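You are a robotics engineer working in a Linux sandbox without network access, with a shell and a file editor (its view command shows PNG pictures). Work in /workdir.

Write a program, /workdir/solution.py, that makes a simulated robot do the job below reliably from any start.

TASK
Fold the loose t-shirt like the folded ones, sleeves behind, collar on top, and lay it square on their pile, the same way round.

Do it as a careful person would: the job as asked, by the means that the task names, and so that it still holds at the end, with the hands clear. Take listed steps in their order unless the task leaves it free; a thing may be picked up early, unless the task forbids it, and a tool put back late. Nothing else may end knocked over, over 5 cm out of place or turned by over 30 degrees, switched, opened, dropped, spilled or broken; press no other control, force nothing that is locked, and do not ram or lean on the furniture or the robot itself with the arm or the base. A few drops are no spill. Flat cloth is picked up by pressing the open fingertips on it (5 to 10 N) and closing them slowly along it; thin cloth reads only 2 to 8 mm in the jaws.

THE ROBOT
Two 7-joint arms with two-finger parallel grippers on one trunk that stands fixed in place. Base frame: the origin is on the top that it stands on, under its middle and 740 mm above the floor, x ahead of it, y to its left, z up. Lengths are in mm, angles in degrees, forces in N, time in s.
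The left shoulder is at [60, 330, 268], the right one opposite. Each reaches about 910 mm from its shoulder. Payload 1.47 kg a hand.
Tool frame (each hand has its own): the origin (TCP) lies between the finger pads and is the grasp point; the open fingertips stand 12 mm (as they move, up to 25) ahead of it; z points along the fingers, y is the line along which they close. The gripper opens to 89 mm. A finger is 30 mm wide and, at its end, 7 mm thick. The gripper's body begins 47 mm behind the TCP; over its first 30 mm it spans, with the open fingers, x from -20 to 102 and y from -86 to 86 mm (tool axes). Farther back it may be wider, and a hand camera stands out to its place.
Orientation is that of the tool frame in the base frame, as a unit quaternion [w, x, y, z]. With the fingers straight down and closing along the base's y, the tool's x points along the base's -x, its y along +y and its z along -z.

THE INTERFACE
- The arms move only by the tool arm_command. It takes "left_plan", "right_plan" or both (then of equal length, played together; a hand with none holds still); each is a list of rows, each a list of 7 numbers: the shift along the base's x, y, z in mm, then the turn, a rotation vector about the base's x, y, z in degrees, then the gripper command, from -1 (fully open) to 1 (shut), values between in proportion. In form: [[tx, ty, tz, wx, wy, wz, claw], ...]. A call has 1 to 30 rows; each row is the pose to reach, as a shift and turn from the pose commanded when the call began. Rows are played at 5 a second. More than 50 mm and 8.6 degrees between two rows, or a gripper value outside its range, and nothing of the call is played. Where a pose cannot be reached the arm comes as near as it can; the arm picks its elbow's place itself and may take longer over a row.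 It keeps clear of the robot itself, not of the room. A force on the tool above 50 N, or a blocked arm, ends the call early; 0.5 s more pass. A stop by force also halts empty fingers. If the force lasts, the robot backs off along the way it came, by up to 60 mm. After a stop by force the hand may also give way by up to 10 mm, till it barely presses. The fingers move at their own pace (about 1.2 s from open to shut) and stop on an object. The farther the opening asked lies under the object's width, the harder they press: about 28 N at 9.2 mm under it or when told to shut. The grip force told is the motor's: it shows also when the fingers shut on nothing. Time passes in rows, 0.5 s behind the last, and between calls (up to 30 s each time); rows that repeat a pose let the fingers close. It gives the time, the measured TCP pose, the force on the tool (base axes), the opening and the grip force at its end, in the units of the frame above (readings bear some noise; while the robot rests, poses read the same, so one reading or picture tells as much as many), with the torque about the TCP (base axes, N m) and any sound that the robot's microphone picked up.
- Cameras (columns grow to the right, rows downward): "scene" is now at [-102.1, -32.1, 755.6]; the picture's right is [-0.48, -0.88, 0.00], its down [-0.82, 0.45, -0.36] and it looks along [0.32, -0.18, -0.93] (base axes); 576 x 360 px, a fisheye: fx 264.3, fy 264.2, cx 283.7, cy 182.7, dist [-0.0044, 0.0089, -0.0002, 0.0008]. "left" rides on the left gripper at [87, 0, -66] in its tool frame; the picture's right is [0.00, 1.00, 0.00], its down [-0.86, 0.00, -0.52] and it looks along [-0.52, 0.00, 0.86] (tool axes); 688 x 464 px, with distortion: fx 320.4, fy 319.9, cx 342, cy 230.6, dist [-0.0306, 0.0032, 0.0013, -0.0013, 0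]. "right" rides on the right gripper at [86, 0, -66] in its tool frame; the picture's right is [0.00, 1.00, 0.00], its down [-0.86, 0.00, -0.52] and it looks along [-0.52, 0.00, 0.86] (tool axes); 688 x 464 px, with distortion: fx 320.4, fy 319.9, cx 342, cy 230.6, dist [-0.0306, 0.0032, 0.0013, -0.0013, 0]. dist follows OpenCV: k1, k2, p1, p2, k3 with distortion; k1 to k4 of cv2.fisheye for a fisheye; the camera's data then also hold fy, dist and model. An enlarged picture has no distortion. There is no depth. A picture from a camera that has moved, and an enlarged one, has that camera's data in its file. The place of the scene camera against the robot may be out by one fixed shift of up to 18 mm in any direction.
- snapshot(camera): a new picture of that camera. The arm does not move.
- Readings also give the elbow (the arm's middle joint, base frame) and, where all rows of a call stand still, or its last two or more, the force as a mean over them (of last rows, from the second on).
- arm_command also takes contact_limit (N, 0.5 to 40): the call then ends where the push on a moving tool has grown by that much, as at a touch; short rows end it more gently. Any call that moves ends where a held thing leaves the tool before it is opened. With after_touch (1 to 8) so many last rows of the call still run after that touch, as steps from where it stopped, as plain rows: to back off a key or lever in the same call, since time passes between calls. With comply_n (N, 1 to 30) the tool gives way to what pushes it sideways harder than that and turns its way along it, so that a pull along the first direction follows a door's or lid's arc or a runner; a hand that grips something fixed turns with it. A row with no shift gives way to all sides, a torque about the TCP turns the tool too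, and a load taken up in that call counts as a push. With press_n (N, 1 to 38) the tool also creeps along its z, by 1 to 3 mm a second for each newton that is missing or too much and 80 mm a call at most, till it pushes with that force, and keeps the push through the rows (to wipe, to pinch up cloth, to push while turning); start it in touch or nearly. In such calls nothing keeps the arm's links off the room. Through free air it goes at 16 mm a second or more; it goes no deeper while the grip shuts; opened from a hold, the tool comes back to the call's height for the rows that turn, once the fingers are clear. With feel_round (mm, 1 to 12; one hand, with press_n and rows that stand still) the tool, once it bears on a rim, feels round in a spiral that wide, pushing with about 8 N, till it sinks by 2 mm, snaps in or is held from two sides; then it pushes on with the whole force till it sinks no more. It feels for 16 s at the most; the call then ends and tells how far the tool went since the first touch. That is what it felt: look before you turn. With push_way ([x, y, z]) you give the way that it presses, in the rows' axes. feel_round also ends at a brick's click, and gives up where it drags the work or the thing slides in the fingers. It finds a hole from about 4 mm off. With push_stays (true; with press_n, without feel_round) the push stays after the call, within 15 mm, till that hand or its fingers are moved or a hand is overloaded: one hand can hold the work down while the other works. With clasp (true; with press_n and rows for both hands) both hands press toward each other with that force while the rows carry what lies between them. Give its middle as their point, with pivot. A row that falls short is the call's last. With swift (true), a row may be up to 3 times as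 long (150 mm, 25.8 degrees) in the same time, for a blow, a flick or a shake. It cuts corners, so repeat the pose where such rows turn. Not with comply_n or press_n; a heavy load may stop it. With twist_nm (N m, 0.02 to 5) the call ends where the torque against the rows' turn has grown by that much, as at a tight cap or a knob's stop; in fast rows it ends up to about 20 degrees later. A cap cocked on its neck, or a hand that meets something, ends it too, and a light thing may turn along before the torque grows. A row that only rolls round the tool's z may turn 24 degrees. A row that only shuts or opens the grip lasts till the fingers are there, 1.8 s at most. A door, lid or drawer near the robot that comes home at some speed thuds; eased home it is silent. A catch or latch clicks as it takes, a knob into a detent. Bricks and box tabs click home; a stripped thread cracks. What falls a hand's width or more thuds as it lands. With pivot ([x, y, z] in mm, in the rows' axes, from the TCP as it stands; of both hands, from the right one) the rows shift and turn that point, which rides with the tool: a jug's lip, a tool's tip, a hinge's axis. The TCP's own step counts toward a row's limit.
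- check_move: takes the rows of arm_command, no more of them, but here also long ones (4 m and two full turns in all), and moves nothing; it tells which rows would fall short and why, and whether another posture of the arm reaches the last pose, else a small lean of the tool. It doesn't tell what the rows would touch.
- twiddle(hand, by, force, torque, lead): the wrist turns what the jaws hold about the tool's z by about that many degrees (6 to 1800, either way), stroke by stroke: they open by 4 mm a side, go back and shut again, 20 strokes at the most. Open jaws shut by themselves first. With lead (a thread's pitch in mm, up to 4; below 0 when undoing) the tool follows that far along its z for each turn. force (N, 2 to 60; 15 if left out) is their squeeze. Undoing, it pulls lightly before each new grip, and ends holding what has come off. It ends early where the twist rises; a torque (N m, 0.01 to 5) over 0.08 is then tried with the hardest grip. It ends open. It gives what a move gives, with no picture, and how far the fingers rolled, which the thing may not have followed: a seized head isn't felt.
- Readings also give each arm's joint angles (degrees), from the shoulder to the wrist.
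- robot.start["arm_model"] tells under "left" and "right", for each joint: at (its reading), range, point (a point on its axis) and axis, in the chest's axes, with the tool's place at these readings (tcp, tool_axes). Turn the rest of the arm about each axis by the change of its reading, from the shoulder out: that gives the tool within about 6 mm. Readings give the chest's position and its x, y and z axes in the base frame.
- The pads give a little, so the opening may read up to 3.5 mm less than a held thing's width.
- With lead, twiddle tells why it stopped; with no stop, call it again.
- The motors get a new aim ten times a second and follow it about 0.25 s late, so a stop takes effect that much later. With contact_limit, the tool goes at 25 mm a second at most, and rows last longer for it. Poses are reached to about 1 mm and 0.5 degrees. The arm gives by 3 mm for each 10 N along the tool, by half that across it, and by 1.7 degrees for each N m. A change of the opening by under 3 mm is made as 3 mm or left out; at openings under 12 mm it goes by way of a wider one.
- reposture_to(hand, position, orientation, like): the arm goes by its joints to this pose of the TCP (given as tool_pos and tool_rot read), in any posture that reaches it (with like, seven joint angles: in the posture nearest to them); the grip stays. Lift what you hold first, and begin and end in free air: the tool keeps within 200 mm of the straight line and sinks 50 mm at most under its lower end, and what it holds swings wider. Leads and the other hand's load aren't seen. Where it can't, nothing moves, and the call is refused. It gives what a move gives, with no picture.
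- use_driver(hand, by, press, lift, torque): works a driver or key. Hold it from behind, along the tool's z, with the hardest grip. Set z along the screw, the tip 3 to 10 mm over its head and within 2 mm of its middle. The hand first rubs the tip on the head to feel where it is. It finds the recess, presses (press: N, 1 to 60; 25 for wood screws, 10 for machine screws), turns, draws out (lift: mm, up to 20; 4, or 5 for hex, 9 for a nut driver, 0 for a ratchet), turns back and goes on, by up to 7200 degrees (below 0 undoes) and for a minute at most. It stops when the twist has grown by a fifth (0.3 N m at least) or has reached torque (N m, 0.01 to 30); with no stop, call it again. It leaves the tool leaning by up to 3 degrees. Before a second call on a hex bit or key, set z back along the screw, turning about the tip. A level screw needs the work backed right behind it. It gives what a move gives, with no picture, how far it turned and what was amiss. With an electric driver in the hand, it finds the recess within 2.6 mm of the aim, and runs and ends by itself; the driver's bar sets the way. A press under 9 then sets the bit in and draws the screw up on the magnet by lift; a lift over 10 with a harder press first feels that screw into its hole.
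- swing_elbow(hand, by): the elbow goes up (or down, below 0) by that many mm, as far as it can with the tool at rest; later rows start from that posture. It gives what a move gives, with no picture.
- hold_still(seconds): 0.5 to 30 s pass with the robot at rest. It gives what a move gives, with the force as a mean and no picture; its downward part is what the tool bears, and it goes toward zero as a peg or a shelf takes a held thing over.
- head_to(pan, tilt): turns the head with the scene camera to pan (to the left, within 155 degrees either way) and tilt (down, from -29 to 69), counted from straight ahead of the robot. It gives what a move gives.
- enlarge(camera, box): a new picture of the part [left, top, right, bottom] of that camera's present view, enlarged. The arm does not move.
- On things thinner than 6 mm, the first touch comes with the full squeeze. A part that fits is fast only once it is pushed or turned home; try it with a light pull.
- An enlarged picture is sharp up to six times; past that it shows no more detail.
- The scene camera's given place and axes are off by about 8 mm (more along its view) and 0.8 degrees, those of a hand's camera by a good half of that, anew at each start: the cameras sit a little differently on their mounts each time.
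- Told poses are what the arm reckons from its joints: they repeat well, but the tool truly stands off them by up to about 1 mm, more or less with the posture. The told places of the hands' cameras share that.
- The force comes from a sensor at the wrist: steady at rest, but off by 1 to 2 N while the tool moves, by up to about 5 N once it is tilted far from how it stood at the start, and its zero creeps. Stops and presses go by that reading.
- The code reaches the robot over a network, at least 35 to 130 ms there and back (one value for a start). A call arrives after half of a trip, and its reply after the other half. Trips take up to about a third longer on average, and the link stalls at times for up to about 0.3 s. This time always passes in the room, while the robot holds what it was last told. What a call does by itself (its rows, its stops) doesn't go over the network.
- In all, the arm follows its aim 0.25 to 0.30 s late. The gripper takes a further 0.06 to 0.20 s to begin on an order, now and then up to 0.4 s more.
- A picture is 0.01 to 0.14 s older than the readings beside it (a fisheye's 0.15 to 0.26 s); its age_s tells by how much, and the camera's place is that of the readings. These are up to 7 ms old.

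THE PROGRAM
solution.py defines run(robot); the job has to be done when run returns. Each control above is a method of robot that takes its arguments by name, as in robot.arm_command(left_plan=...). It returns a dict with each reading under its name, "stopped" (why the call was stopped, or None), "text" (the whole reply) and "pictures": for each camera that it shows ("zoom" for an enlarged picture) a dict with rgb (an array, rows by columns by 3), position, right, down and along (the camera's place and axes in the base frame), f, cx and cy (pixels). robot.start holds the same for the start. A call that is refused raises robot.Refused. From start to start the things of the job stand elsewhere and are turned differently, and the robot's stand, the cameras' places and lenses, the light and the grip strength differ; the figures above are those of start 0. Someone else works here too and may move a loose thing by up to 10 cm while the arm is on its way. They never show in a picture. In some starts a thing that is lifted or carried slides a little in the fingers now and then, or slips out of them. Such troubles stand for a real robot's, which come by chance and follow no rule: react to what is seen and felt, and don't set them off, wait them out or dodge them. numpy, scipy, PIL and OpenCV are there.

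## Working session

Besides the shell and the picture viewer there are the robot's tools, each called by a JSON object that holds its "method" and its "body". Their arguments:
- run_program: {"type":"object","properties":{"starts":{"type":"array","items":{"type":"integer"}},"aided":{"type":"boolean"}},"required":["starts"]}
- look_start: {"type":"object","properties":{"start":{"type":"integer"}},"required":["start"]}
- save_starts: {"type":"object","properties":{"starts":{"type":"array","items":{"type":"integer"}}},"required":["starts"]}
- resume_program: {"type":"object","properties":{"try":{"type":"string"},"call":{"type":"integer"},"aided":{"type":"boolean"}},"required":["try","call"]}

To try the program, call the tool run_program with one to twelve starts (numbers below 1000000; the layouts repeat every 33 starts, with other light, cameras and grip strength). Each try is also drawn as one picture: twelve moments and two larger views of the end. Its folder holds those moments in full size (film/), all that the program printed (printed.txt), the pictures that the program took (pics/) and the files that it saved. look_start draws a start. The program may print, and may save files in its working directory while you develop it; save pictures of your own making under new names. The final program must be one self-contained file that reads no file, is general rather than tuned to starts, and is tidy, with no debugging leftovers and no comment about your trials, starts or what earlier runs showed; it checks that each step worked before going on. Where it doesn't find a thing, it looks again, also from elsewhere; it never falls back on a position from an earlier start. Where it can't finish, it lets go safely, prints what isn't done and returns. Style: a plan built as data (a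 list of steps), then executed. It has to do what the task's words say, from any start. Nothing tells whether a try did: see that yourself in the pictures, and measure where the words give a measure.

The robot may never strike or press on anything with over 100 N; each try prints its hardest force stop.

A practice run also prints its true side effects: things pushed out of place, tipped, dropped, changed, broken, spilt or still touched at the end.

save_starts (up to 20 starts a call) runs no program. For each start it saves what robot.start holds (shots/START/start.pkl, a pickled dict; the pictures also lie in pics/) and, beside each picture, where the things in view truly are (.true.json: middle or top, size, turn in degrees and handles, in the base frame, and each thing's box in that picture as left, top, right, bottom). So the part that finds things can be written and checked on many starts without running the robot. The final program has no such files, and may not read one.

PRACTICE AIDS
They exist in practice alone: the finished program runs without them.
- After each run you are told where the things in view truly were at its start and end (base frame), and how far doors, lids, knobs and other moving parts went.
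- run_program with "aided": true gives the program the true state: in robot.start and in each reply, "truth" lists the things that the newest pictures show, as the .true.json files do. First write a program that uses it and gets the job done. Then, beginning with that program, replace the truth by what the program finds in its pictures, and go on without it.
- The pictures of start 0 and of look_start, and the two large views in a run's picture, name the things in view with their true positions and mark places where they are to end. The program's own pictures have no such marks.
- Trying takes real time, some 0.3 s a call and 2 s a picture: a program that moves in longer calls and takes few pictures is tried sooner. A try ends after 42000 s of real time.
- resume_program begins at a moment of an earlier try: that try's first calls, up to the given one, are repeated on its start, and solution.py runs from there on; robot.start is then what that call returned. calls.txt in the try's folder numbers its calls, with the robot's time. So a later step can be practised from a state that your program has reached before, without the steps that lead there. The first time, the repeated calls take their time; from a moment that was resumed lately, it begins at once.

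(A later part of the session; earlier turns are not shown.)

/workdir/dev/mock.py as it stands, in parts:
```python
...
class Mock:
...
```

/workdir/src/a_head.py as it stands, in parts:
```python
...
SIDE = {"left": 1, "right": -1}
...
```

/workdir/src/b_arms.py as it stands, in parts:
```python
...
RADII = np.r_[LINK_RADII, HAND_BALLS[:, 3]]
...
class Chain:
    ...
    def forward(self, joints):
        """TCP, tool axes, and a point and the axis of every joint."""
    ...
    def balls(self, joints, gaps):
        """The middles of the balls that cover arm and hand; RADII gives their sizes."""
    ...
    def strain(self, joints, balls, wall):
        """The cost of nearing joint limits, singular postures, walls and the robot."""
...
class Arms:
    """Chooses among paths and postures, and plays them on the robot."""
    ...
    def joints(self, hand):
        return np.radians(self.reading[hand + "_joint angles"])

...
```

```bash
cd /workdir && cat src/b_arms.py
```

```text
# ---------------------------------------------------------------- arms

# Balls [x, y, z, radius] that cover the head's mast, and a hand in its tool frame.
MAST_BALLS = np.array([[0, 0, 15, 40], [45, 0, 72, 28], [0, 0, 80, 35], [-125, 0, 760, 70]]
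                      + [[-0.2 * z, 0, 85 + z, 28] for z in range(60, 660, 60)])
HAND_BALLS = np.array([[0, 0, 8, 17], [0, 0, 8, 17], [0, 22, -45, 24], [0, -22, -45, 24],
                       [0, 20, -85, 36], [0, -20, -85, 36], [90, 0, -78, 23],
                       [55, 0, -108, 14], [-42, 0, -105, 24], [0, 0, -135, 46],
                       [0, 0, -195, 44], [0, 0, -260, 44]], float)
FINGER_TRAVEL = np.array([0.5, -0.5, 0.45, -0.45] + [0] * 8)
LINK_RADII = np.array([60, 50, 50, 55, 50, 50, 50, 50, 65, 60, 50, 45, 45, 45], float)
RADII = np.r_[LINK_RADII, HAND_BALLS[:, 3]]
SHOULDER, FOREARM, HAND, FINGERS = slice(0, 8), slice(8, 14), slice(14, 26), slice(14, 16)
WORST_COST = 30          # no move that costs more is made


def clearance(balls, radii, others, other_radii):
    """The smallest distance between two sets of balls, over their last axis."""
    gaps = norm(balls[..., :, None, :] - others[..., None, :, :])
    return (gaps - radii[:, None] - other_radii).min(axis=(-2, -1))


class Chain:
    """The kinematics of one arm, for many postures (in radians) at once."""

    def __init__(self, hand, start):
        model, chest = start["arm_model"][hand], np.array(start["chest position"])
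        self.hand, self.side = hand, SIDE[hand]
        self.axes = np.array(model["axis"]) / norm(model["axis"])[:, None]
        self.points, self.tcp = chest + model["point"], chest + model["tcp"]
        self.tool = np.array(model["tool_axes"]).T
        self.zero, self.limits = np.radians(model["at"]), np.radians(model["range"]).T

    def forward(self, joints):
        """TCP, tool axes, and a point and the axis of every joint."""
        turn, shift = np.tile(np.eye(3), (len(joints), 1, 1)), np.zeros((len(joints), 3))
        points, axes = [], []
        for axis, point, angle in zip(self.axes, self.points, (joints - self.zero).T):
            points.append(turn @ point + shift)
            axes.append(turn @ axis)
            turn = turn @ Rotation.from_rotvec(np.outer(angle, axis)).as_matrix()
            shift = points[-1] - turn @ point
        return turn @ self.tcp + shift, turn @ self.tool, np.stack(points, 1), np.stack(axes, 1)

    def solve(self, joints, keys, steps, swing=None):
        """Moves the joints as little as possible to reach the keys, as the robot does.

        With `swing`, the elbow is put that far outside the arm's upright plane.
        Returns the joints and the remaining error.
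        """
        places, turns = tool_poses(keys)
        outward = self.side * np.cross(places - self.points[1], [0, 0, 1])
        outward /= norm(outward)[:, None]
        for _ in range(steps):
            tcp, tool, points, axes = self.forward(joints)
            error = np.c_[(places - tcp) / 1000,
                          (turns * Rotation.from_matrix(tool).inv()).as_rotvec()]
            effect = np.dstack([np.cross(axes, tcp[:, None] - points) / 1000, axes])
            if swing is not None:
                elbow = (np.cross(axes, points[:, 3:4] - points) * outward[:, None]).sum(2)
                effect = np.dstack([effect, elbow * (np.arange(7) < 3) / 1000])
                offset = ((points[:, 3] - points[:, 1]) * outward).sum(1)
                error = np.c_[error, (swing - offset) / 1000]
            normal = effect.transpose(0, 2, 1) @ effect + 1e-4 * np.eye(error.shape[1])
            change = (effect @ np.linalg.solve(normal, error[..., None]))[..., 0]
            joints = joints + change / np.maximum(abs(change).max(1, keepdims=True) / 0.5, 1)
        return joints, norm(error) * 1000

    def postures(self, keys):
        """Postures all round the elbow's swing for each key, and each one's key index."""
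        index, swing, branch = np.array(list(product(
            range(len(keys)), range(-240, 241, 40), (1, -1)))).T
        keys = keys[index]
        reach = keys[:, :2] - BASE[self.hand]
        azimuth = self.side * np.degrees(np.arctan2(reach[:, 1], reach[:, 0]))
        ahead = np.clip(0.8 * (norm(reach) - 500), -150, 150)
        aside = np.degrees(np.arctan2(branch * swing, branch * ahead))
        tilt = branch * np.degrees(np.arcsin(np.hypot(swing, ahead) / 300))
        seeds = np.tile([0.0, 0, 0, 115, 0, 70, 0], (len(keys), 1))
        seeds[:, [0, 1, 2, 6]] = np.c_[azimuth - aside, tilt, aside,
                                       azimuth - self.side * keys[:, 3]]
        joints, error = self.solve(np.radians(seeds), keys, 12, swing)
        joints = np.radians(wrap(np.degrees(joints)))
        good = (error < 1) & (joints > self.limits[0]).all(1) & (joints < self.limits[1]).all(1)
        return joints[good], index[good]

    def balls(self, joints, gaps):
        """The middles of the balls that cover arm and hand; RADII gives their sizes."""
        tcp, tool, points, axes = self.forward(joints)
        shoulder, elbow, wrist = points[:, 1], points[:, 3], points[:, 5]
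        up, housing, upper, _, fore, pitch, _ = self.side * axes.transpose(1, 0, 2)
        links = [shoulder - 250 * up, shoulder - 170 * up, shoulder - 90 * up, shoulder,
                 shoulder + 80 * housing, shoulder + 80 * housing + 110 * upper,
                 shoulder + 120 * upper, shoulder + 210 * upper,
                 elbow, wrist - 290 * fore, wrist - 190 * fore,
                 wrist - 95 * fore - 65 * pitch, wrist - 65 * pitch, wrist]
        hand = HAND_BALLS[:, :3] + np.outer(gaps, FINGER_TRAVEL)[..., None] * [0, 1, 0]
        hand = tcp[:, None] + hand @ tool.transpose(0, 2, 1)
        return np.concatenate([np.stack(links, 1), hand], axis=1)

    def strain(self, joints, balls, wall):
        """The cost of nearing joint limits, singular postures, walls and the robot."""
        margin = np.degrees(np.minimum(joints - self.limits[0], self.limits[1] - joints))
        room = np.min([
            (balls[..., 0] - RADII).min(1) - REAR + 10,
            wall - (balls[..., 0] + RADII).max(1) - 5,
            balls[:, FOREARM, 2].min(1) - 140,
            clearance(balls, RADII, MAST_BALLS[:, :3], MAST_BALLS[:, 3]),
            clearance(balls[:, HAND], RADII[HAND], balls[:, SHOULDER], RADII[SHOULDER])], axis=0)
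        return (shortfall(room, 22, 4) + shortfall(margin.min(1), 16, 3)
                + shortfall(np.hypot(np.sin(joints[:, 1]), np.cos(joints[:, 2])), 0.55, 0.1)
                + shortfall(np.degrees(joints[:, 3]), 50, 5)
                + shortfall(np.degrees(joints[:, 5]), 25, 7))

    def candidates(self, paths, rows, now, wall):
        """Follows every path from every posture: costs, path indices, postures, balls."""
        starts, index = self.postures(rows[:, 0])
        if not len(index):
            raise Trouble("out of reach")
        joints, worst, trace = starts, np.zeros(len(index)), []
        for keys in rows[index].transpose(1, 0, 2):
            joints, error = self.solve(joints, keys, 3)
            trace.append(self.balls(joints, keys[:, 6]))
            worst = np.maximum(worst, self.strain(joints, trace[-1], wall) + error ** 2)
        cost = worst + np.array([path.cost for path in paths])[index] + 0.25 * norm(starts - now)
        for share in (0.25, 0.5, 0.75):
            balls = self.balls(now + share * (starts - now), rows[index, 0, 6])
            cost += (shortfall(wall - (balls[..., 0] + RADII).max(1), 20, 4)
                     + shortfall((balls[..., 0] - RADII).min(1), REAR, 4)
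                     + np.minimum(shortfall(balls[:, FINGERS, 2].min(1), 100, 20), 3))
        best = np.argsort(cost)[:24]
        return cost[best], index[best], starts[best], np.stack(trace, 1)[best]


class Arms:
    """Chooses among paths and postures, and plays them on the robot."""

    def __init__(self, robot):
        self.robot, self.reading = robot, robot.start
        self.chains = {hand: Chain(hand, robot.start) for hand in SIDE}
        self.wall = np.inf
        self.aim = {hand: self.measured(hand) for hand in SIDE}

    def measured(self, hand):
        """The key at which the hand stands."""
        turn = Rotation.from_quat(np.roll(self.reading[hand + "_tool_rot"], -1))
        fingers = turn.apply([0, 0, 1])
        lean = direction(bearing(fingers)) * np.degrees(np.arccos(np.clip(-fingers[2], -1, 1)))
        upright = Rotation.from_rotvec([-lean[1], lean[0], 0], degrees=True) * turn
        return np.array([*(self.reading[hand + "_tool_pos"] + TIP * fingers),
                         bearing(upright.apply([1, 0, 0])), *lean, self.gap(hand)])

    def gap(self, hand):
        return self.reading[hand + "_finger_gap"]

    def force(self, hand):
        return np.array(self.reading[hand + "_force"])

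    def joints(self, hand):
        return np.radians(self.reading[hand + "_joint angles"])

    def rank(self, options):
        """The safe choices from {hand: paths}, best first: (cost, {hand: (path, joints)})."""
        rows = iter(sample([path for paths in options.values() for path in paths]))
        costs, traces, picks = {}, {}, {}
        for hand, paths in options.items():
            own = np.array([np.vstack([path.keys[0], next(rows)]) for path in paths])
            try:
                costs[hand], index, starts, traces[hand] = self.chains[hand].candidates(
                    paths, own, self.joints(hand), self.wall)
            except Trouble:
                return []
            picks[hand] = [(paths[i], start) for i, start in zip(index, starts)]
        for hand in SIDE.keys() - options.keys():
            costs[hand] = np.zeros(1)
            traces[hand] = self.chains[hand].balls(self.joints(hand)[None], [OPEN])[None]
        ranked = []
        for i, cost in enumerate(costs["left"]):
            apart = clearance(traces["left"][i], RADII, traces["right"], RADII).min(1)
            for j, total in enumerate(cost + costs["right"] + shortfall(apart, 30, 5)):
                if total < WORST_COST:
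                    choice = {"left": i, "right": j}
                    ranked.append((total, {hand: picks[hand][choice[hand]] for hand in options}))
        return sorted(ranked, key=lambda entry: entry[0])

    def stage(self, *alternatives):
        """Brings the hands to the start of the best paths on offer, and returns those."""
        ranked = [entry for options in alternatives for entry in self.rank(options)]
        for _, choice in sorted(ranked, key=lambda entry: entry[0])[:30]:
            if all([self.reposture(hand, path.keys[0], joints)
                    for hand, (path, joints) in choice.items()]):
                paths = {hand: path for hand, (path, _) in choice.items()}
                if any(abs(self.gap(hand) - path.keys[0][6]) > 5 for hand, path in paths.items()):
                    self.send({hand: path.keys[:1] for hand, path in paths.items()})
                return paths
        raise Trouble("the arms have no safe way to make the move")

    def reposture(self, hand, key, joints):
        """Goes to the key through free air. False if the robot refuses."""
        if abs(joints - self.joints(hand)).max() < 0.02:
            return True
        places, turns = tool_poses(key)
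        try:
            reply = self.robot.reposture_to(
                hand=hand, position=places[0].tolist(), like=np.degrees(joints).tolist(),
                orientation=np.roll(turns.as_quat()[0], 1).tolist())
        except self.robot.Refused:
            return False
        self.take(reply, {hand: key})
        return True

    def take(self, reply, aims, may_stop=False):
        """Notes a move's reply, and checks that the hands came to their aims."""
        self.reading = reply
        self.aim.update(aims)
        short = any(norm(self.measured(hand)[:3] - key[:3]) > 12 for hand, key in aims.items())
        if reply["stopped"] or short:
            self.aim.update({hand: self.measured(hand) for hand in aims})
            if not may_stop:
                raise Trouble(reply["stopped"] or "a hand fell short of its aim")

    def send(self, rows, **limits):
        """Plays {hand: keys}, one row for each key."""
        for first in range(0, max(map(len, rows.values())), 30):
            plans, aims = {}, {}
            for hand, keys in rows.items():
                keys = np.array(keys[first:first + 30])
                (place, turn), (places, turns) = tool_poses(self.aim[hand]), tool_poses(keys)
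                plans[hand + "_plan"] = np.c_[
                    places - place, (turns * turn.inv()).as_rotvec(degrees=True),
                    np.clip(1 - 2 * keys[:, 6] / OPEN, -1, 1)].tolist()
                aims[hand] = keys[-1]
            self.take(self.robot.arm_command(**plans, **limits), aims, may_stop=bool(limits))

    def play(self, paths, first=1, last=None):
        self.send(dict(zip(paths, sample(list(paths.values()), first, last))))

    def here(self, hand):
        """A path that begins where the hand is."""
        x, y, z, yaw, *lean, gap = self.aim[hand]
        return Path((x, y), z, yaw, lean, gap)

    def pinch(self, paths, press=6):
        """Plays staged pinch paths until the fingers have shut on cloth."""
        unloaded = {hand: self.force(hand)[2] for hand in paths}
        self.play(paths, last=SHUT_KEY - 1)
        for _ in range(6):
            excess = {hand: self.force(hand)[2] - unloaded[hand] - press for hand in paths}
            fixes = {hand: self.here(hand).to(z=self.aim[hand][2] + np.clip(over / 2.5, -2.5, 3))
                     for hand, over in excess.items() if not -3 <= over <= 5}
            if not fixes:
                break
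            self.play(fixes)
        self.play({hand: self.here(hand).to(gap=0) for hand in paths})
        if min(map(self.gap, paths)) < 1.8:
            raise Trouble("the fingers caught no cloth")

    def park(self, *hands):
        """Takes the hands out to their own sides."""
        for hand in hands:
            place = np.array([340, 420 * SIDE[hand], 300])
            if norm(self.aim[hand][:3] - place) > 5:
                self.stage({hand: [Path(place[:2], place[2], 0, gap=self.gap(hand))]})

    def let_go(self):
        """Lowers whatever is held, opens the fingers and lifts them clear."""
        held = [hand for hand in SIDE if 1.8 < self.gap(hand) < 20]
        if held:
            self.play({hand: self.here(hand).to(z=min(self.aim[hand][2], 110), gap=0)
                       for hand in held})
        self.play({hand: self.here(hand).to(gap=max(self.gap(hand), 45))
                   .to(z=max(self.aim[hand][2], HOVER + PILE_HEIGHT)) for hand in SIDE})
```

```bash
cd /workdir && cat src/c_eye.py
```

```text
# ---------------------------------------------------------------- seeing

CELL = 2                 # size of a cell in the maps of the table


class View:
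    """A hand camera's picture, with `error` (shift and turn of its mount) taken out."""

    def __init__(self, picture, error=np.zeros(6)):
        self.picture = picture
        axes = np.array([picture["right"], picture["down"], picture["along"]]).T
        self.position = picture["position"] + axes @ error[:3]
        self.axes = axes @ Rotation.from_rotvec(error[3:], degrees=True).as_matrix()

    def colours(self, middle, half, z):
        """The cells of a square round `middle` at height z, and their colours."""
        steps = np.arange(-half, half, CELL)
        cells = middle + np.stack(np.meshgrid(steps, steps, indexing="ij"), axis=-1)
        rays = (np.dstack([cells, np.full(cells.shape[:2], z)]) - self.position) @ self.axes
        x, y = (rays[..., i] / np.maximum(rays[..., 2], 1) for i in (0, 1))
        picture, r2 = self.picture, np.minimum(x * x + y * y, 4)
        k1, k2, p1, p2, k3 = picture.get("dist", np.zeros(5))
        radial = 1 + r2 * (k1 + r2 * (k2 + r2 * k3))
        columns = picture["f"] * (x * radial + 2 * p1 * x * y + p2 * (r2 + 2 * x * x))
        rows = (picture.get("fy", picture["f"])
                * (y * radial + 2 * p2 * x * y + p1 * (r2 + 2 * y * y)))
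        image = cv2.GaussianBlur(np.asarray(picture["rgb"], np.float32), (0, 0), 0.6)
        return cells, cv2.remap(image, np.float32(columns + picture["cx"]),
                                np.float32(rows + picture["cy"]), cv2.INTER_LINEAR)

    def cloth(self, z, middle=None, half=520):
        """Cells at height z, which of them show red cloth, and their colours."""
        cells, colours = self.colours(self.position[:2] if middle is None else middle, half, z)
        red, green, blue = colours.transpose(2, 0, 1)
        mask = ((red - green) / (red + green + 25) > 0.17) & (
            (green - blue) / (green + blue + 25) < 0.2)
        return cells, mask, colours

    def prints(self, z):
        """Frames on the chest prints that lie in full view, heading for the collar."""
        cells, mask, _ = self.cloth(z)
        labels, count = ndimage.label(ndimage.binary_fill_holes(mask) & ~mask)
        found = []
        for label in np.flatnonzero(np.bincount(labels.ravel()) * CELL ** 2 > 1200)[1:]:
            points = cells[labels == label]
            spread = (points - points.mean(0)) @ [1, 1j]
            if 35 < abs(spread).max() < 75:
                top = np.angle(spread[abs(spread).argmax()], deg=True)
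                heading = top + wrap(np.angle((spread ** 3).sum(), deg=True) - 3 * top) / 3
                found.append(Frame(points.mean(0), heading))
        return found

    def piles(self):
        """Frames in the middle of the folded shirts that lie on top."""
        cells, mask, _ = self.cloth(PILE_HEIGHT)
        frames = [mark.shifted(0, PRINT_TO_MIDDLE) for mark in self.prints(PILE_HEIGHT)]
        return [frame for frame in frames if mask[pile_distance(frame, cells) < -12].mean() > 0.7]

    def table_end(self):
        """Where the table ends ahead, and whether a plain wall rather than floor follows."""
        cells, mask, colours = self.cloth(0, np.array([575, self.position[1]]), 185)
        shade = np.log(colours + 5)
        shade[ndimage.binary_dilation(mask, iterations=8)] = np.nan
        steps = np.ma.median(np.ma.masked_invalid(shade[4:] - shade[:-4]), axis=1)
        steps = abs(steps.filled(0)).max(1)
        first = int(np.argmax(steps > min(0.05, 0.9 * steps.max())))
        row = first + int(steps[first:first + 6].argmax()) + 2
        beyond = ndimage.uniform_filter1d(np.nan_to_num(shade[row + 6:row + 26, :, 1]), 9, axis=0)
        joints = (ndimage.median_filter(beyond, (1, 11)) - beyond > 0.08).mean()
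        return cells[row, 0, 0], joints < 0.02


class Eye:
    """Looks straight down with one hand's camera."""

    def __init__(self, arms):
        self.arms, self.hand, self.error = arms, "left", np.zeros(6)

    def snapshot(self, hand):
        picture = self.arms.robot.snapshot(camera=hand)["pictures"][hand]
        return View(picture, self.error * (hand == self.hand))

    def look(self, xy, height=560, yaws=(0,)):
        self.arms.park(OTHER[self.hand])
        self.arms.stage({self.hand: [
            Path(xy - 53 * direction(yaw), height - 114, yaw, 19 * direction(yaw), cost=rank)
            for rank, yaw in enumerate(yaws)]})
        return self.snapshot(self.hand)

    def calibrate(self, mark):
        """Finds the camera's error from views of the pile's print from several sides."""
        outward = bearing(mark - BASE[self.hand])
        sightings = []
        for turn, height, aside in ((0, 520, 130), (0, 300, -90), (110, 330, 70),
                                    (110, 520, -60), (-110, 520, 60), (-110, 330, -70)):
            above = Frame(mark + 40 * direction(outward), outward + turn).at(aside, 0)
            try:
                view = self.look(above, height, [outward + turn * share for share in (1, 0.7)])
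            except Trouble:
                continue
            sightings += [(view.picture, ([*seen.origin, PILE_HEIGHT] - view.position) @ view.axes)
                          for seen in view.prints(PILE_HEIGHT) if norm(seen.origin - mark) < 30]

        def misfit(unknown):
            parts = [unknown[:3] / 4, unknown[3:6] / 0.35, (unknown[6:] - mark) / 10]
            for picture, ray in sightings:
                view = View(picture, unknown[:6])
                ray = view.axes @ ray
                hit = view.position + ray * (PILE_HEIGHT - view.position[2]) / ray[2]
                parts.append(hit[:2] - unknown[6:])
            return np.concatenate(parts)

        self.error = least_squares(misfit, np.r_[self.error, mark], loss="soft_l1").x[:6]


class Shape:
    """The outline of the loose shirt as it lies on the table."""

    def __init__(self, view, pile, table_end, z):
        cells, mask, colours = view.cloth(z)
        above = (view.position[2] - PILE_HEIGHT) / (view.position[2] - z)
        on_top = view.position[:2] + (cells - view.position[:2]) * above
        loose = (mask & (cells[..., 0] < table_end + 60)
                 & (np.minimum(pile_distance(pile, cells), pile_distance(pile, on_top)) > 10))
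        labels, count = ndimage.label(ndimage.binary_opening(loose))
        sizes = np.bincount(labels.ravel(), minlength=2)[1:] * CELL ** 2
        if sizes.max() < 4000:
            raise Trouble("the loose shirt is not in view")
        shirt = ndimage.binary_fill_holes(labels == sizes.argmax() + 1)
        white = shirt & ~mask & (colours[..., 1] > 1.5 * np.median(colours[shirt][:, 1]))
        self.view, self.points = view, cells[shirt]
        self.middle = self.points.mean(0)
        self.face_up = white.sum() * CELL ** 2 > 600
        self.whole = colours[ndimage.binary_dilation(shirt, iterations=3)].any(axis=1).all()

    def end(self, heading, depth=8):
        """The middle of the part that reaches farthest in a direction."""
        reach = self.points @ direction(heading)
        return self.points[reach > reach.max() - depth].mean(0)

    def tips(self):
        """Frames on the parts that stick out, heading outward; the farthest first."""
        points, tips = self.points, []
        for _ in range(3):
            far = points[norm(points - self.middle).argmax()]
            tips.append(Frame(far, bearing(far - self.middle)))
            points = points[(points - self.middle) @ tips[-1].along
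                            < 0.7 * norm(points - self.middle)]
        return tips

    def box(self, headings):
        """The smallest rectangle round nearly all of it: middle, width and length."""
        boxes = []
        for heading in headings:
            frame = Frame(self.middle, heading)
            low, high = np.percentile(frame.local(self.points), [2, 98], axis=1)
            boxes.append((frame.shifted(*(low + high) / 2), *(high - low) / 0.96))
        return min(boxes, key=lambda box: box[1] * box[2])

    def hem(self):
        """Frames in both corners of the hem, heading inward, if it lies open; else None."""
        best, best_fill = None, 0.9
        for heading in range(-180, 180, 3):
            frame = Frame(self.middle, heading)
            across, along = frame.local(self.points)
            depth = along - along.min()
            band = across[(depth > 12) & (depth <= 62)]
            fill = len(band) * CELL ** 2 / (50 * (np.ptp(band) + CELL))
            if abs(np.ptp(band) - HEM_WIDTH) < 35 and fill > best_fill:
                best, best_fill = (heading, self.points[depth < 62]), fill
        if best is None:
            return None
        heading, points = best
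        return [Frame(points[(points @ direction(heading + turn)).argmin()], heading + turn)
                for turn in (-45, 45)]

    def body(self, rough):
        """The shirt's frame, at its hem and heading for the neck, and its length."""
        across, along = rough.local(self.points)
        start = np.percentile(along[abs(across) < 80], 0.5)
        band = across[(along > start + 40) & (along < start + 120)]
        hem = rough.at(band.mean(), start)
        collar = []
        for side in (1, -1):
            half = (side * across > 0) & (side * across < 85)
            if not half.any():
                raise Undone("the shirt is not where it was laid")
            collar.append(self.points[half & (along > along[half].max() - 6)].mean(0))
        neck = np.mean(collar, axis=0)
        return Frame(hem, bearing(neck - hem)), norm(neck - hem) + 4

    def edge(self, frame, side, first, last):
        """How far out one side lies, in bands of 20 mm along the frame."""
        across, along = frame.local(self.points)
        return np.array([np.max(side * across[abs(along - middle) < 10], initial=0)
                         for middle in range(first, last + 1, 20)])
```

```bash
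cd /workdir && cat src/d_moves.py
```

```text
# ---------------------------------------------------------------- moves
# Each function gives {hand: paths}: the ways in which one move can be made.

def drawing_out(hand, tip, tail, twist):
    """Lifts the shirt by a tip and lays it out in a line, from `tail` to the right."""
    paths = []
    for flip, tilt, reach in product((0, 180), (0, 15), (0, 30)):
        lean = reach * direction(bearing(tail - BASE[hand]))
        path = pinch_path(tip.at(0, -20), tip.heading + flip, tilt * tip.along, surface=2,
                          cost=tilt / 5 + reach / 20)
        path.to(tip.at(0, -70), 170, lean=(0, 0))
        path.to(tail - (0, 10), 455, wrap(twist - tip.heading), lean).to(tail + (0, 40), 405)
        paths.append(path.to(tail - (0, 395), 16, lean=(0, 0)).release())
    return {hand: paths}


def stretching(ends, site):
    """Lifts both ends of the drawn-out shirt and lays it down with its lower edge open."""
    span = norm(ends["left"] - ends["right"]) - 32
    line = bearing(ends["left"] - ends["right"])
    options = {}
    for hand, side in SIDE.items():
        options[hand] = []
        for flip in (0, 180):
            path = pinch_path(ends[hand] - side * 12 * direction(line), line + flip, surface=2.5)
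            out = side * (span / 2 + 4)
            path.to(site.at(out, 200), 355, wrap(site.heading + 90 - line))
            path.to(site.at(out, 70), 335).to(site.at(out, 300), 130, pace=40)
            options[hand].append(path.to(site.at(out, 320), 25, pace=40).release())
    return options


def laying_flat(corners, site, table_end, walled):
    """Lifts the shirt by the corners of its hem and draws it flat toward the robot."""
    turn = wrap(site.heading + 90 - bearing(corners["left"].origin - corners["right"].origin))
    end = (table_end - site.origin[0] - 140 * abs(site.across[0])) / site.along[0]
    if walled:
        way = [(end - 55, 435, 25), (end - 65, 395, 25), (355, 365, 10), (130, 125, -10)]
    else:
        way = [(end + 50, 395, 15), (end + 50, 175, 0), (end - 60, 55, 0)]
    options = {}
    for hand, side in SIDE.items():
        options[hand] = []
        for flip, tilt in product((90, -90), (0, 15, -15)):
            corner = corners[hand]
            path = pinch_path(corner.at(0, 18), corner.heading + flip, tilt * corner.across,
                              cost=abs(tilt) / 5)
            path.to(site.at(side * 138, 260), 425, turn, (0, 0))
            for along, z, lean in way:
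                path.to(site.at(side * 139, along), z, lean=lean * site.along)
            path.to(site.at(side * 140, 24), 15, lean=-22 * site.along, pace=40)
            options[hand].append(path.release(10 * site.along))
    return options


def side_grips(body, side, half_width):
    """Pinch paths at one side's sleeve and hem, each with its place along the shirt."""
    near, far = ("left", "right")[::side]
    for hand, across, along in ((near, 170, 335), (far, half_width - 16, 35)):
        for flip, tilt in product((0, 180), (0, -12, 12)):
            yield hand, across, along, pinch_path(
                body.at(side * across, along), body.heading + flip, tilt * body.along,
                cost=abs(tilt) / 5)


def folding_side(body, side, half_width):
    """Folds one side of the shirt, with its sleeve, on to the back."""
    options = {hand: [] for hand in SIDE}
    for hand, across, along, path in side_grips(body, side, half_width):
        target = PILE_WIDTH + (TUNE["sleeve"] if along > 200 else TUNE["hem"]) - across
        path.arc(body.at(side * target, along), 13, 0.44 * (across - target), 8)
        options[hand].append(path.release())
    return options


def turning_over(body, side):
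    """Lifts the flat shirt by one side and lays it down on its other face."""
    options = {hand: [] for hand in SIDE}
    for hand, across, along, path in side_grips(body, side, HEM_WIDTH / 2):
        for out, z in ((0, 380), (30, 345), (-2 * across, 16)):
            path.to(body.at(side * (across + out), along + 40), z)
        options[hand].append(path.release())
    return options


def folding_half(body, length):
    """Folds the shoulders down to the hem, after drawing the shirt clear of the mast."""
    pull = max(125 - body.origin[0], 10)
    grip = length - TUNE["grip"]
    options = {}
    for hand, side in SIDE.items():
        path = pinch_path(body.at(side * 66, grip), body.heading + side * 90,
                          -side * 12 * body.across, surface=1)
        path.to(body.at(side * TUNE["apart"], grip + pull), 25, pace=25)
        path.arc(body.at(side * TUNE["apart"], pull + TUNE["land"]), 22, 130, 12)
        options[hand] = [path.release()]
    return options


def carrying(hand, fold, surface, target):
    """Hangs the packet from its folded edge and lays it down, collar first.

    `fold` and `target` lie in the middle of that edge and head for the collar.
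    """
    top = PILE_HEIGHT
    entry = max(target.at(0, 0), target.at(0, PILE_LENGTH), key=lambda place: place[0])
    around = (max(entry[0], 290), np.clip(entry[1], -360, 360))
    turn = wrap(target.heading - fold.heading)
    turns = (turn, turn - 360 * np.sign(turn)) if abs(turn) > 110 else (turn,)
    paths = []
    for flip, turn, stoop, recline in product((90, -90), turns, (0, 25, 45), (40, 20, 0, -20, -35)):
        path = pinch_path(fold.at(0, TUNE["inset"]), fold.heading + flip, surface=surface + 5,
                          gap=TUNE["gap"], cost=stoop / 30 + abs(TUNE["recline"] - recline) / 8)
        path.to(fold.at(0, 110), surface + 200, pace=30).to(z=top + 260, pace=30)
        path.to(fold.at(0, 110) if surface else around, turn=turn, pace=30)
        path.to(entry, lean=stoop * target.along, pace=30)
        path.to(target.at(0, PILE_LENGTH + TUNE["slip"]), top + 250, pace=25).to(rows=2)
        path.to(z=top + 215, pace=20).to(target.at(0, PILE_LENGTH - 60), top + 180, pace=20)
        path.to(target.at(0, TUNE["stop"]), top + TUNE["drop"], lean=recline * target.along, pace=20)
        paths.append(path.release(-max(recline, 10) * target.along))
    return {hand: paths}


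def pushing(hand, pile, heading, distance):
    """Slides the pile along one of its axes, with the open fingertips at its foot."""
    push = Frame(pile.origin, heading)
    face = -(PILE_LENGTH if abs(push.along @ pile.along) > 0.7 else PILE_WIDTH) / 2
    paths = []
    for flip, tilt in product((0, 180), (20, 10, 0)):
        behind = face - 15 + 0.26 * tilt
        path = Path(push.at(0, behind - 20), HOVER + PILE_HEIGHT, heading + flip,
                    tilt * push.along, cost=(20 - tilt) / 8)
        path.to(z=50).to(z=0.27 * tilt - 8, pace=20)
        path.to(push.at(0, behind + distance), pace=14).to(push.at(0, behind + distance - 20))
        paths.append(path.to(z=HOVER + PILE_HEIGHT))
    return {hand: paths}


# ---------------------------------------------------------------- room to work

def folding_site(pile, table_end, walled):
    """The best place for the flat shirt beside the pile: (cost, frame at its hem)."""
    across = np.r_[np.linspace(-175, 175, 8), [175, -175] * 4, [225, -225] * 3, 130, -130, 0, 0]
    along = np.r_[np.zeros(8), np.repeat([60, 120, 180, 220, 250, 300, 360, 430], 2), 215, 430]
    nearest = 70 if walled else np.clip(table_end - 420, 55, 115)
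    sites = [(np.inf, None)]
    for x, y, heading in product(nearest + np.array([0, 20, 40]), range(-60, 61, 15), (0, -7, 7)):
        site = Frame((x, y), heading)
        if pile_distance(pile, site.at(across, along)).min() < 12:
            continue
        elbow_room = min(norm(site.at(side * 140, 25) - BASE[hand]) for hand, side in SIDE.items())
        shoulders = max(site.at(side * 70, 410)[0] for side in (1, -1))
        sites.append((abs(y) / 60 + abs(heading) / 7 + (x - nearest) / 40
                      + shortfall(elbow_room, 180, 20)
                      + shortfall(table_end - 100 * walled, shoulders, 15), site))
    return min(sites, key=lambda entry: entry[0])


def make_room(pile, table_end, walled):
    """Where to fold, and the places that the pile is slid through to clear that site."""
    cost, site = folding_site(pile, table_end, walled)
    plans = [(cost, site, [])]
    ahead = np.sign(pile.along[0])
    aside = np.sign(pile.across[1] * pile.origin[1])
    for forward, sideways in product((0, 40, 70, 100, 130), range(30, 300, 30)):
        between = pile.shifted(0, ahead * forward)
        way = [between.shifted(aside * step, 0) for step in np.linspace(0, sideways, 8)]
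        corners = way[-1].at(np.array([1, 1, -1, -1]) * PILE_WIDTH / 2,
                             np.array([1, -1, 1, -1]) * PILE_LENGTH / 2)
        passing = [pile_distance(place, np.array(list(BASE.values()))).min() - BASE_RADIUS
                   for place in way]
        if min(passing) < 15 or corners[:, 0].max() > table_end or abs(corners[:, 1]).max() > 440:
            continue
        cost, site = folding_site(way[-1], table_end, walled)
        cost += 3 + (forward > 0) + (forward + sideways) / 150 + shortfall(passing[-1], 70, 25)
        plans.append((cost, site, [between] * (forward > 0) + way[-1:]))
    _, site, stops = min(plans, key=lambda entry: entry[0])
    if site is None:
        raise Trouble("there is no room to fold the shirt")
    return site, stops


def drawing_line(piles, table_end):
    """Where the tail of the drawn-out shirt should lie, to keep it off all of `piles`."""
    lines = []
    for x, y in product(range(250, int(table_end) - 110, 20), range(-110, 431, 20)):
        line = np.c_[np.full(12, x - 25), np.linspace(y, y - 400, 12)]
        room = min(pile_distance(pile, line).min() for pile in piles)
        lines.append((abs(x - 330) / 40 + abs(y - 150) / 100 + shortfall(room, 130, 15), x, y))
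    return np.array(min(lines)[1:], float)
```

```bash
cd /workdir && cat src/e_job.py; cat dev/mock.py dev/build.sh
```

```text
# ---------------------------------------------------------------- the job

class Job:
    """The steps of the job, and what they have found out so far."""

    def __init__(self, robot):
        self.arms = Arms(robot)
        self.eye = Eye(self.arms)
        self.table_end, self.walled = None, False
        self.pile = None         # where the pile is now
        self.ahead = []          # places that it has yet to be slid through
        self.behind = []         # places that it has been slid from
        self.site = None         # where the shirt is folded
        self.body = None         # where it has come to lie there
        self.hangs = 0
        self.seen = None         # the shirt's shape, as long as nothing has touched it

    # Looking and handling.

    def shape(self, near=None, z=6):
        """Finds the loose shirt, looking from other places if need be."""
        if self.seen is not None:
            return self.seen
        near = self.site.at(0, 215) if near is None else near
        for place in (near, (330, -200), (330, 200), (200, 0)):
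            for _ in range(2):
                reachable = SIDE[self.eye.hand] * np.clip(SIDE[self.eye.hand] * place[1], -90, 420)
                try:
                    view = self.eye.look(np.array([np.clip(place[0], 240, 430), reachable]))
                    self.seen = Shape(view, self.pile, self.table_end, z)
                except Trouble:
                    break
                if self.seen.whole:
                    return self.seen
                place = self.seen.middle
        if self.seen is None:
            raise Trouble("the loose shirt is not to be seen")
        return self.seen

    def grip(self, shape, *alternatives, press=6):
        """Stages a move, checks that the shirt still lies as seen, and pinches it."""
        self.seen = None
        paths = self.arms.stage(*alternatives)
        hand = self.eye.hand if self.eye.hand in paths else next(iter(paths))
        place = paths[hand].keys[0][:2] + 25 * direction(paths[hand].keys[0][3])
        before, now = (view.cloth(8, place, 70)[1] for view in (shape.view, self.eye.snapshot(hand)))
        if ndimage.binary_erosion(before ^ now, iterations=6).any():
            raise Trouble("the shirt has been moved")
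        self.arms.pinch(paths, press)
        return paths

    def handle(self, shape, *alternatives, press=6):
        self.arms.play(self.grip(shape, *alternatives, press=press), SHUT_KEY + 1)

    def look_at_pile(self):
        outward = bearing(self.pile.origin - BASE[self.eye.hand])
        return self.eye.look(self.pile.origin, 440, outward + np.array([0, 60, -60, 120, -120]))

    def measure_pile(self):
        piles = self.look_at_pile().piles()
        piles = [pile for pile in piles if norm(pile.origin - self.pile.origin) < 130]
        if not piles:
            raise Trouble("the pile is not to be seen")
        self.pile = piles[0]

    def slide_pile(self, goal):
        """Pushes the pile toward `goal` along whichever of its axes leads there."""
        way = goal.origin - self.pile.origin
        heading = self.pile.heading + 90 * round((bearing(way) - self.pile.heading) / 90)
        distance = way @ direction(heading)
        self.arms.park(*SIDE)
        self.arms.play(self.arms.stage(*(pushing(hand, self.pile, heading, distance)
                                         for hand in SIDE)))
        self.pile = Frame(self.pile.origin + distance * direction(heading), self.pile.heading)

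    # The steps.

    def find_pile(self):
        for (x, y), hand in product(((300, 200), (240, 500), (110, 560), (400, 330)), SIDE):
            self.eye.hand = hand
            place = np.array([x, SIDE[hand] * y])
            piles = self.eye.look(place, yaws=(0, 60 * SIDE[hand])).piles()
            if piles:
                self.pile = piles[0]
                self.eye.hand = "left" if self.pile.origin[1] > 0 else "right"
                return
        raise Trouble("the pile is not to be seen")

    def survey(self):
        view = self.eye.look(np.array([470, 80 * SIDE[self.eye.hand]]))
        self.table_end, self.walled = view.table_end()
        self.arms.wall = self.table_end - 5 if self.walled else np.inf
        self.eye.calibrate(self.pile.at(0, -PRINT_TO_MIDDLE))
        self.table_end, _ = View(view.picture, self.eye.error).table_end()
        self.measure_pile()
        self.site, self.ahead = make_room(self.pile, self.table_end, self.walled)

    def draw_out(self):
        shape = self.shape()
        tail = drawing_line([self.pile, *self.ahead], self.table_end)
        tips = sorted(shape.tips()[:2], key=lambda tip: -tip.origin[1]) if self.hangs else shape.tips()
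        twist = 0 if self.hangs < 2 else 100 * self.hangs
        self.arms.park(*SIDE)
        paths = self.grip(shape, *(drawing_out(hand, tips[0], tail, twist) for hand in SIDE))
        self.hangs += 1
        self.arms.play(paths, SHUT_KEY + 1)
        self.shape(tail - (0, 200))

    def clear_site(self):
        while self.ahead:
            start = self.pile
            self.slide_pile(self.ahead[0])
            self.measure_pile()
            self.behind.append(start)
            self.ahead.pop(0)
            self.seen = None

    def spread(self):
        """Works toward a flat shirt with the move that suits how it lies."""
        lays = stretches = 0
        for _ in range(24):
            shape = self.shape()
            hem = shape.hem()
            if hem and lays:
                self.body, length = shape.body(self.site)
                wanted = min(SHIRT_LENGTH - 18 * lays, self.table_end - self.body.origin[0])
                sides = [shape.edge(self.body, side, 40, 340).min() for side in (1, -1)]
                if length > wanted and min(sides) > 135:
                    if not shape.face_up:
                        return
                    self.handle(shape, turning_over(self.body, 1), turning_over(self.body, -1))
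                    lays = 0
                    continue
            line, width, length = shape.box(range(45, 136, 5))
            if hem and lays < 3:
                corners = dict(zip(SIDE, sorted(hem, key=lambda corner: -corner.origin[1])))
                self.handle(shape, laying_flat(corners, self.site, self.table_end, self.walled))
                lays += 1
            elif length > 330 and width < 240 and stretches < 2:
                ends = {"left": shape.end(line.heading), "right": shape.end(line.heading + 180)}
                self.handle(shape, stretching(ends, self.site), press=5)
                lays, stretches = 0, stretches + 1
            else:
                self.draw_out()
                lays = stretches = 0
        raise Undone("the shirt will not lie flat")

    def fold_side(self, side):
        shape = self.shape()
        half_width = shape.edge(self.body, side, 40, 60).mean()
        if abs(half_width - HEM_WIDTH / 2) > 25:
            raise Undone("the shirt no longer lies flat")
        self.handle(shape, folding_side(self.body, side, half_width))
        if abs(self.shape(z=12).edge(self.body, side, 30, 370) - PILE_WIDTH / 2).max() > 25:
            raise Undone("the side is not folded straight")

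    def fold_half(self):
        shape = self.shape(z=12)
        body, length = shape.body(self.body)
        if length < SHIRT_LENGTH - 60:
            raise Undone("the folded sides no longer lie flat")
        self.handle(shape, folding_half(body, length))
        self.packet()

    def packet(self):
        """Checks the folded shirt on the table; gives its shape and its folded edge."""
        shape = self.shape(z=15)
        middle, width, length = shape.box(self.body.heading + np.arange(160, 201))
        if not shape.face_up or max(abs(width - PILE_WIDTH), abs(length - PILE_LENGTH)) > 35:
            raise Undone("the folded shirt does not match the pile")
        return shape, middle.shifted(0, -length / 2)

    def stack(self):
        self.measure_pile()
        shape, fold = self.packet()
        target = self.pile.shifted(0, -PILE_LENGTH / 2)
        self.arms.park(*SIDE)
        self.handle(shape, *(carrying(hand, fold, 0, target) for hand in SIDE), press=TUNE["press"])
        self.look_at_pile()

    def restore_pile(self):
        while self.behind:
            self.slide_pile(self.behind[-1])
            self.behind.pop()

    def withdraw(self):
        self.arms.park(*SIDE)


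SPREAD = ("spread the shirt out face down", Job.spread, ())
PLAN = [
    ("find the pile", Job.find_pile, ()),
    ("measure the table and the pile", Job.survey, ()),
    ("draw the heap out", Job.draw_out, ()),
    ("make room to fold", Job.clear_site, ()),
    SPREAD,
    ("fold the left side in", Job.fold_side, (1,)),
    ("fold the right side in", Job.fold_side, (-1,)),
    ("fold the shoulders to the hem", Job.fold_half, ()),
    ("lay the shirt on the pile", Job.stack, ()),
    ("put the pile back", Job.restore_pile, ()),
    ("take the hands away", Job.withdraw, ()),
]
SETBACKS = 12


def run(robot):
    job, step = Job(robot), 0
    for _ in range(SETBACKS):
        try:
            while step < len(PLAN):
                _, action, arguments = PLAN[step]
                action(job, *arguments)
                step += 1
            print("The shirt is folded and lies on the pile.")
            return
        except (Trouble, robot.Refused) as trouble:
            print(f"Setback while trying to {PLAN[step][0]}: {trouble}.")
            if isinstance(trouble, Undone):
                step = PLAN.index(SPREAD)
        try:
            job.arms.let_go()
        except (Trouble, robot.Refused) as trouble:
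            print(f"Setback while letting go: {trouble}.")
    print("Not done:", "; ".join(name for name, _, _ in PLAN[step:]) + ".")
import sys,pickle,time
from sol import *; import sol
from lay import *
np.set_printoptions(precision=0,suppress=True,linewidth=200)
class Mock:
    class Refused(Exception): pass
    def __init__(s,st): s.start=pickle.load(open(f'/workdir/shots/{st}/start.pkl','rb'))
def best(A,*alts):
    r=sorted([e for o in alts for e in A.rank(o)],key=lambda e:e[0]); return r[0] if r else (np.inf,{})
def setq(A,ch):
    for h,(p,q) in ch.items(): A.reading[h+'_joint angles']=np.degrees(q)
def park(A):
    for h in SIDE: setq(A,best(A,{h:[Path((340,420*SIDE[h]),300,0)]})[1])
def test(st,only=None):
    T=truth(st); A=Arms(Mock(st)); pile=Frame(T['top']['centre'][:2],T['top']['yaw']+90); walled=pile.along[0]>0; end=EDGE[st]
    if walled: A.wall=end-5
    park(A); t0=time.time(); site,stops=make_room(pile,end,walled); out=[f"{st:2d} pile{pile.origin} site{site.origin}{site.heading:.0f} ->{[s.origin for s in stops]}".replace('array','')]
    def rec(n,*alts):
        if only and n not in only: return
        c,ch=best(A,*alts); x=''
        if len(ch)==1:
            h,(p,q)=next(iter(ch.items())); x=h[0]+(f'/{p.cost:.1f}' if p.cost else '')
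        out.append(f'{n}:{c:.0f}{x}'+('!!!' if c>30 else ''))
    c=np.array(T['tee']['centre'][:2]); a=np.array(T['tee']['own_corners'][3][:2]); tip=Frame(a,bearing(a-c)).shifted(0,30)
    tail=drawing_line([pile,*stops],end); out.append(f'tail{tail}')
    rec('draw',*(drawing_out(h,tip,tail,0) for h in SIDE))
    P=[pile,*stops]
    for a,b in list(zip(P,P[1:]))+list(zip(P[::-1],P[::-1][1:])): w=b.origin-a.origin; rec('push',*(pushing(h,a,bearing(w),norm(w)) for h in SIDE))
    rec('str',stretching({'left':tail+(-80,0),'right':tail+(0,-410)},site))
    rec('lay',laying_flat({h:Frame(site.at(s*152,100),site.heading-s*45) for h,s in SIDE.items()},site,end,walled))
    for s in(1,-1): rec('side',folding_side(site,s,152))
    rec('half',folding_half(site,428)); rec('turn',turning_over(site,1),turning_over(site,-1))
    fold=Frame(site.at(0,max(125-site.origin[0],10)+190),site.heading+180); target=P[-1].shifted(0,-114)
    rec('carry',*(carrying(h,fold,0,target) for h in SIDE))
    print(*out,f'{time.time()-t0:.0f}s',flush=True)
if __name__=='__main__':
    sol.WORST_COST=1000
    only=[a for a in sys.argv[1:] if not a.isdigit()]
    for st in [int(a) for a in sys.argv[1:] if a.isdigit()] or sorted(EDGE,key=lambda s:truth(s)['top']['centre'][1]): test(st,only)
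#!/bin/bash
# build.sh [hook file] : writes solution.py, and dev/sol.py without hooks
cd /workdir/src; cat a_head.py tune.py b_arms.py c_eye.py d_moves.py e_job.py > ../dev/sol.py; cp ../dev/sol.py ../solution.py
for f in "$@"; do cat ../dev/$f >> ../solution.py; done; python3 -m py_compile ../solution.py
```

```bash
cd /workdir/dev && cat lay.py && cat > dbg.py <<'EOF'
from mock import *
A=Arms(Mock(0))
for h in SIDE:
    c=A.chains[h]; q=A.joints(h)[None]
    tcp,tool,pts,ax=c.forward(q)
    np.set_printoptions(precision=2)
    print(h,np.degrees(q)); print(np.c_[pts[0],ax[0]])
    np.set_printoptions(precision=0)
    b=c.balls(q,[89]); print(np.c_[b[0],RADII][:14]); print(c.strain(q,b,np.inf))
EOF
python3 dbg.py
```

```text
import json,glob,numpy as np
EDGE={0:465,1:520,2:510,3:520,4:495,6:505,9:440,11:460,12:475,13:470,14:480,15:450,16:510,17:530,18:520,19:515,20:490,24:510,26:535,27:465,28:520,29:460,30:520,31:545,32:505,5:640,7:590,8:650,10:650,21:650,22:650,23:650}
def truth(s):
    T={}
    for f in sorted(glob.glob(f'/workdir/shots/{s}/pics/*.true.json')):
        j=json.load(open(f)); j=j if isinstance(j,list) else j.get('things',j)
        for t in j:
            if 'neck' in t: T['tee']=t
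            elif 'folded' in t['name']: T['top' if t['centre'][2]>20 else 'low']=t
    return T
left [[  48.4  -15.9  -10.3  114.2   -2.8   81.6 -140.7]]
[[ 60.   330.   268.     0.     0.    -1.  ]
 [ 60.   330.   268.     0.75   0.66   0.  ]
 [  6.72 390.05 549.81   0.18  -0.2   -0.96]
 [ 46.73 359.16 564.01   0.62   0.78  -0.05]
 [321.67 142.2  589.78  -0.77   0.62   0.15]
 [321.67 142.2  589.78   0.63   0.78  -0.  ]
 [380.6   94.54 492.62   0.    -0.     1.  ]]
[[ 60. 330. 518.  60.]
 [ 60. 330. 438.  50.]
 [ 60. 330. 358.  50.]
 [ 60. 330. 268.  55.]
 [120. 383. 268.  50.]
 [140. 361. 162.  50.]
 [ 82. 305. 153.  50.]
 [ 98. 287.  66.  50.]
 [ 47. 359. 564.  65.]
 [545. -38. 547.  60.]
 [468.  24. 562.  50.]
 [354.  33. 576.  45.]
 [281.  92. 590.  45.]
 [322. 142. 590.  45.]]
[0.]
right [[  76.8  -38.9  -46.2  128.9  -27.3   81.2 -137.8]]
[[  60.   -330.    268.      0.      0.      1.  ]
 [  60.   -330.    268.     -0.97    0.23    0.  ]
 [  17.98 -509.12  496.04   -0.14   -0.61    0.78]
 [  61.34 -490.28  518.88   -0.55    0.7     0.45]
 [ 343.75 -282.33  535.4     0.73    0.66   -0.15]
 [ 343.75 -282.33  535.4    -0.67    0.74   -0.  ]
 [ 400.31 -231.12  438.64    0.      0.     -1.  ]]
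[[  60. -330.  518.   60.]
 [  60. -330.  438.   50.]
 [  60. -330.  358.   50.]
 [  60. -330.  268.   55.]
 [ 138. -348.  268.   50.]
 [ 154. -281.  182.   50.]
 [  77. -257.  175.   50.]
 [  90. -202.  105.   50.]
 [  61. -490.  519.   65.]
 [ 556.  -90.  492.   60.]
 [ 483. -156.  507.   50.]
 [ 370. -171.  521.   45.]
 [ 300. -234.  535.   45.]
 [ 344. -282.  535.   45.]]
[0.]
```

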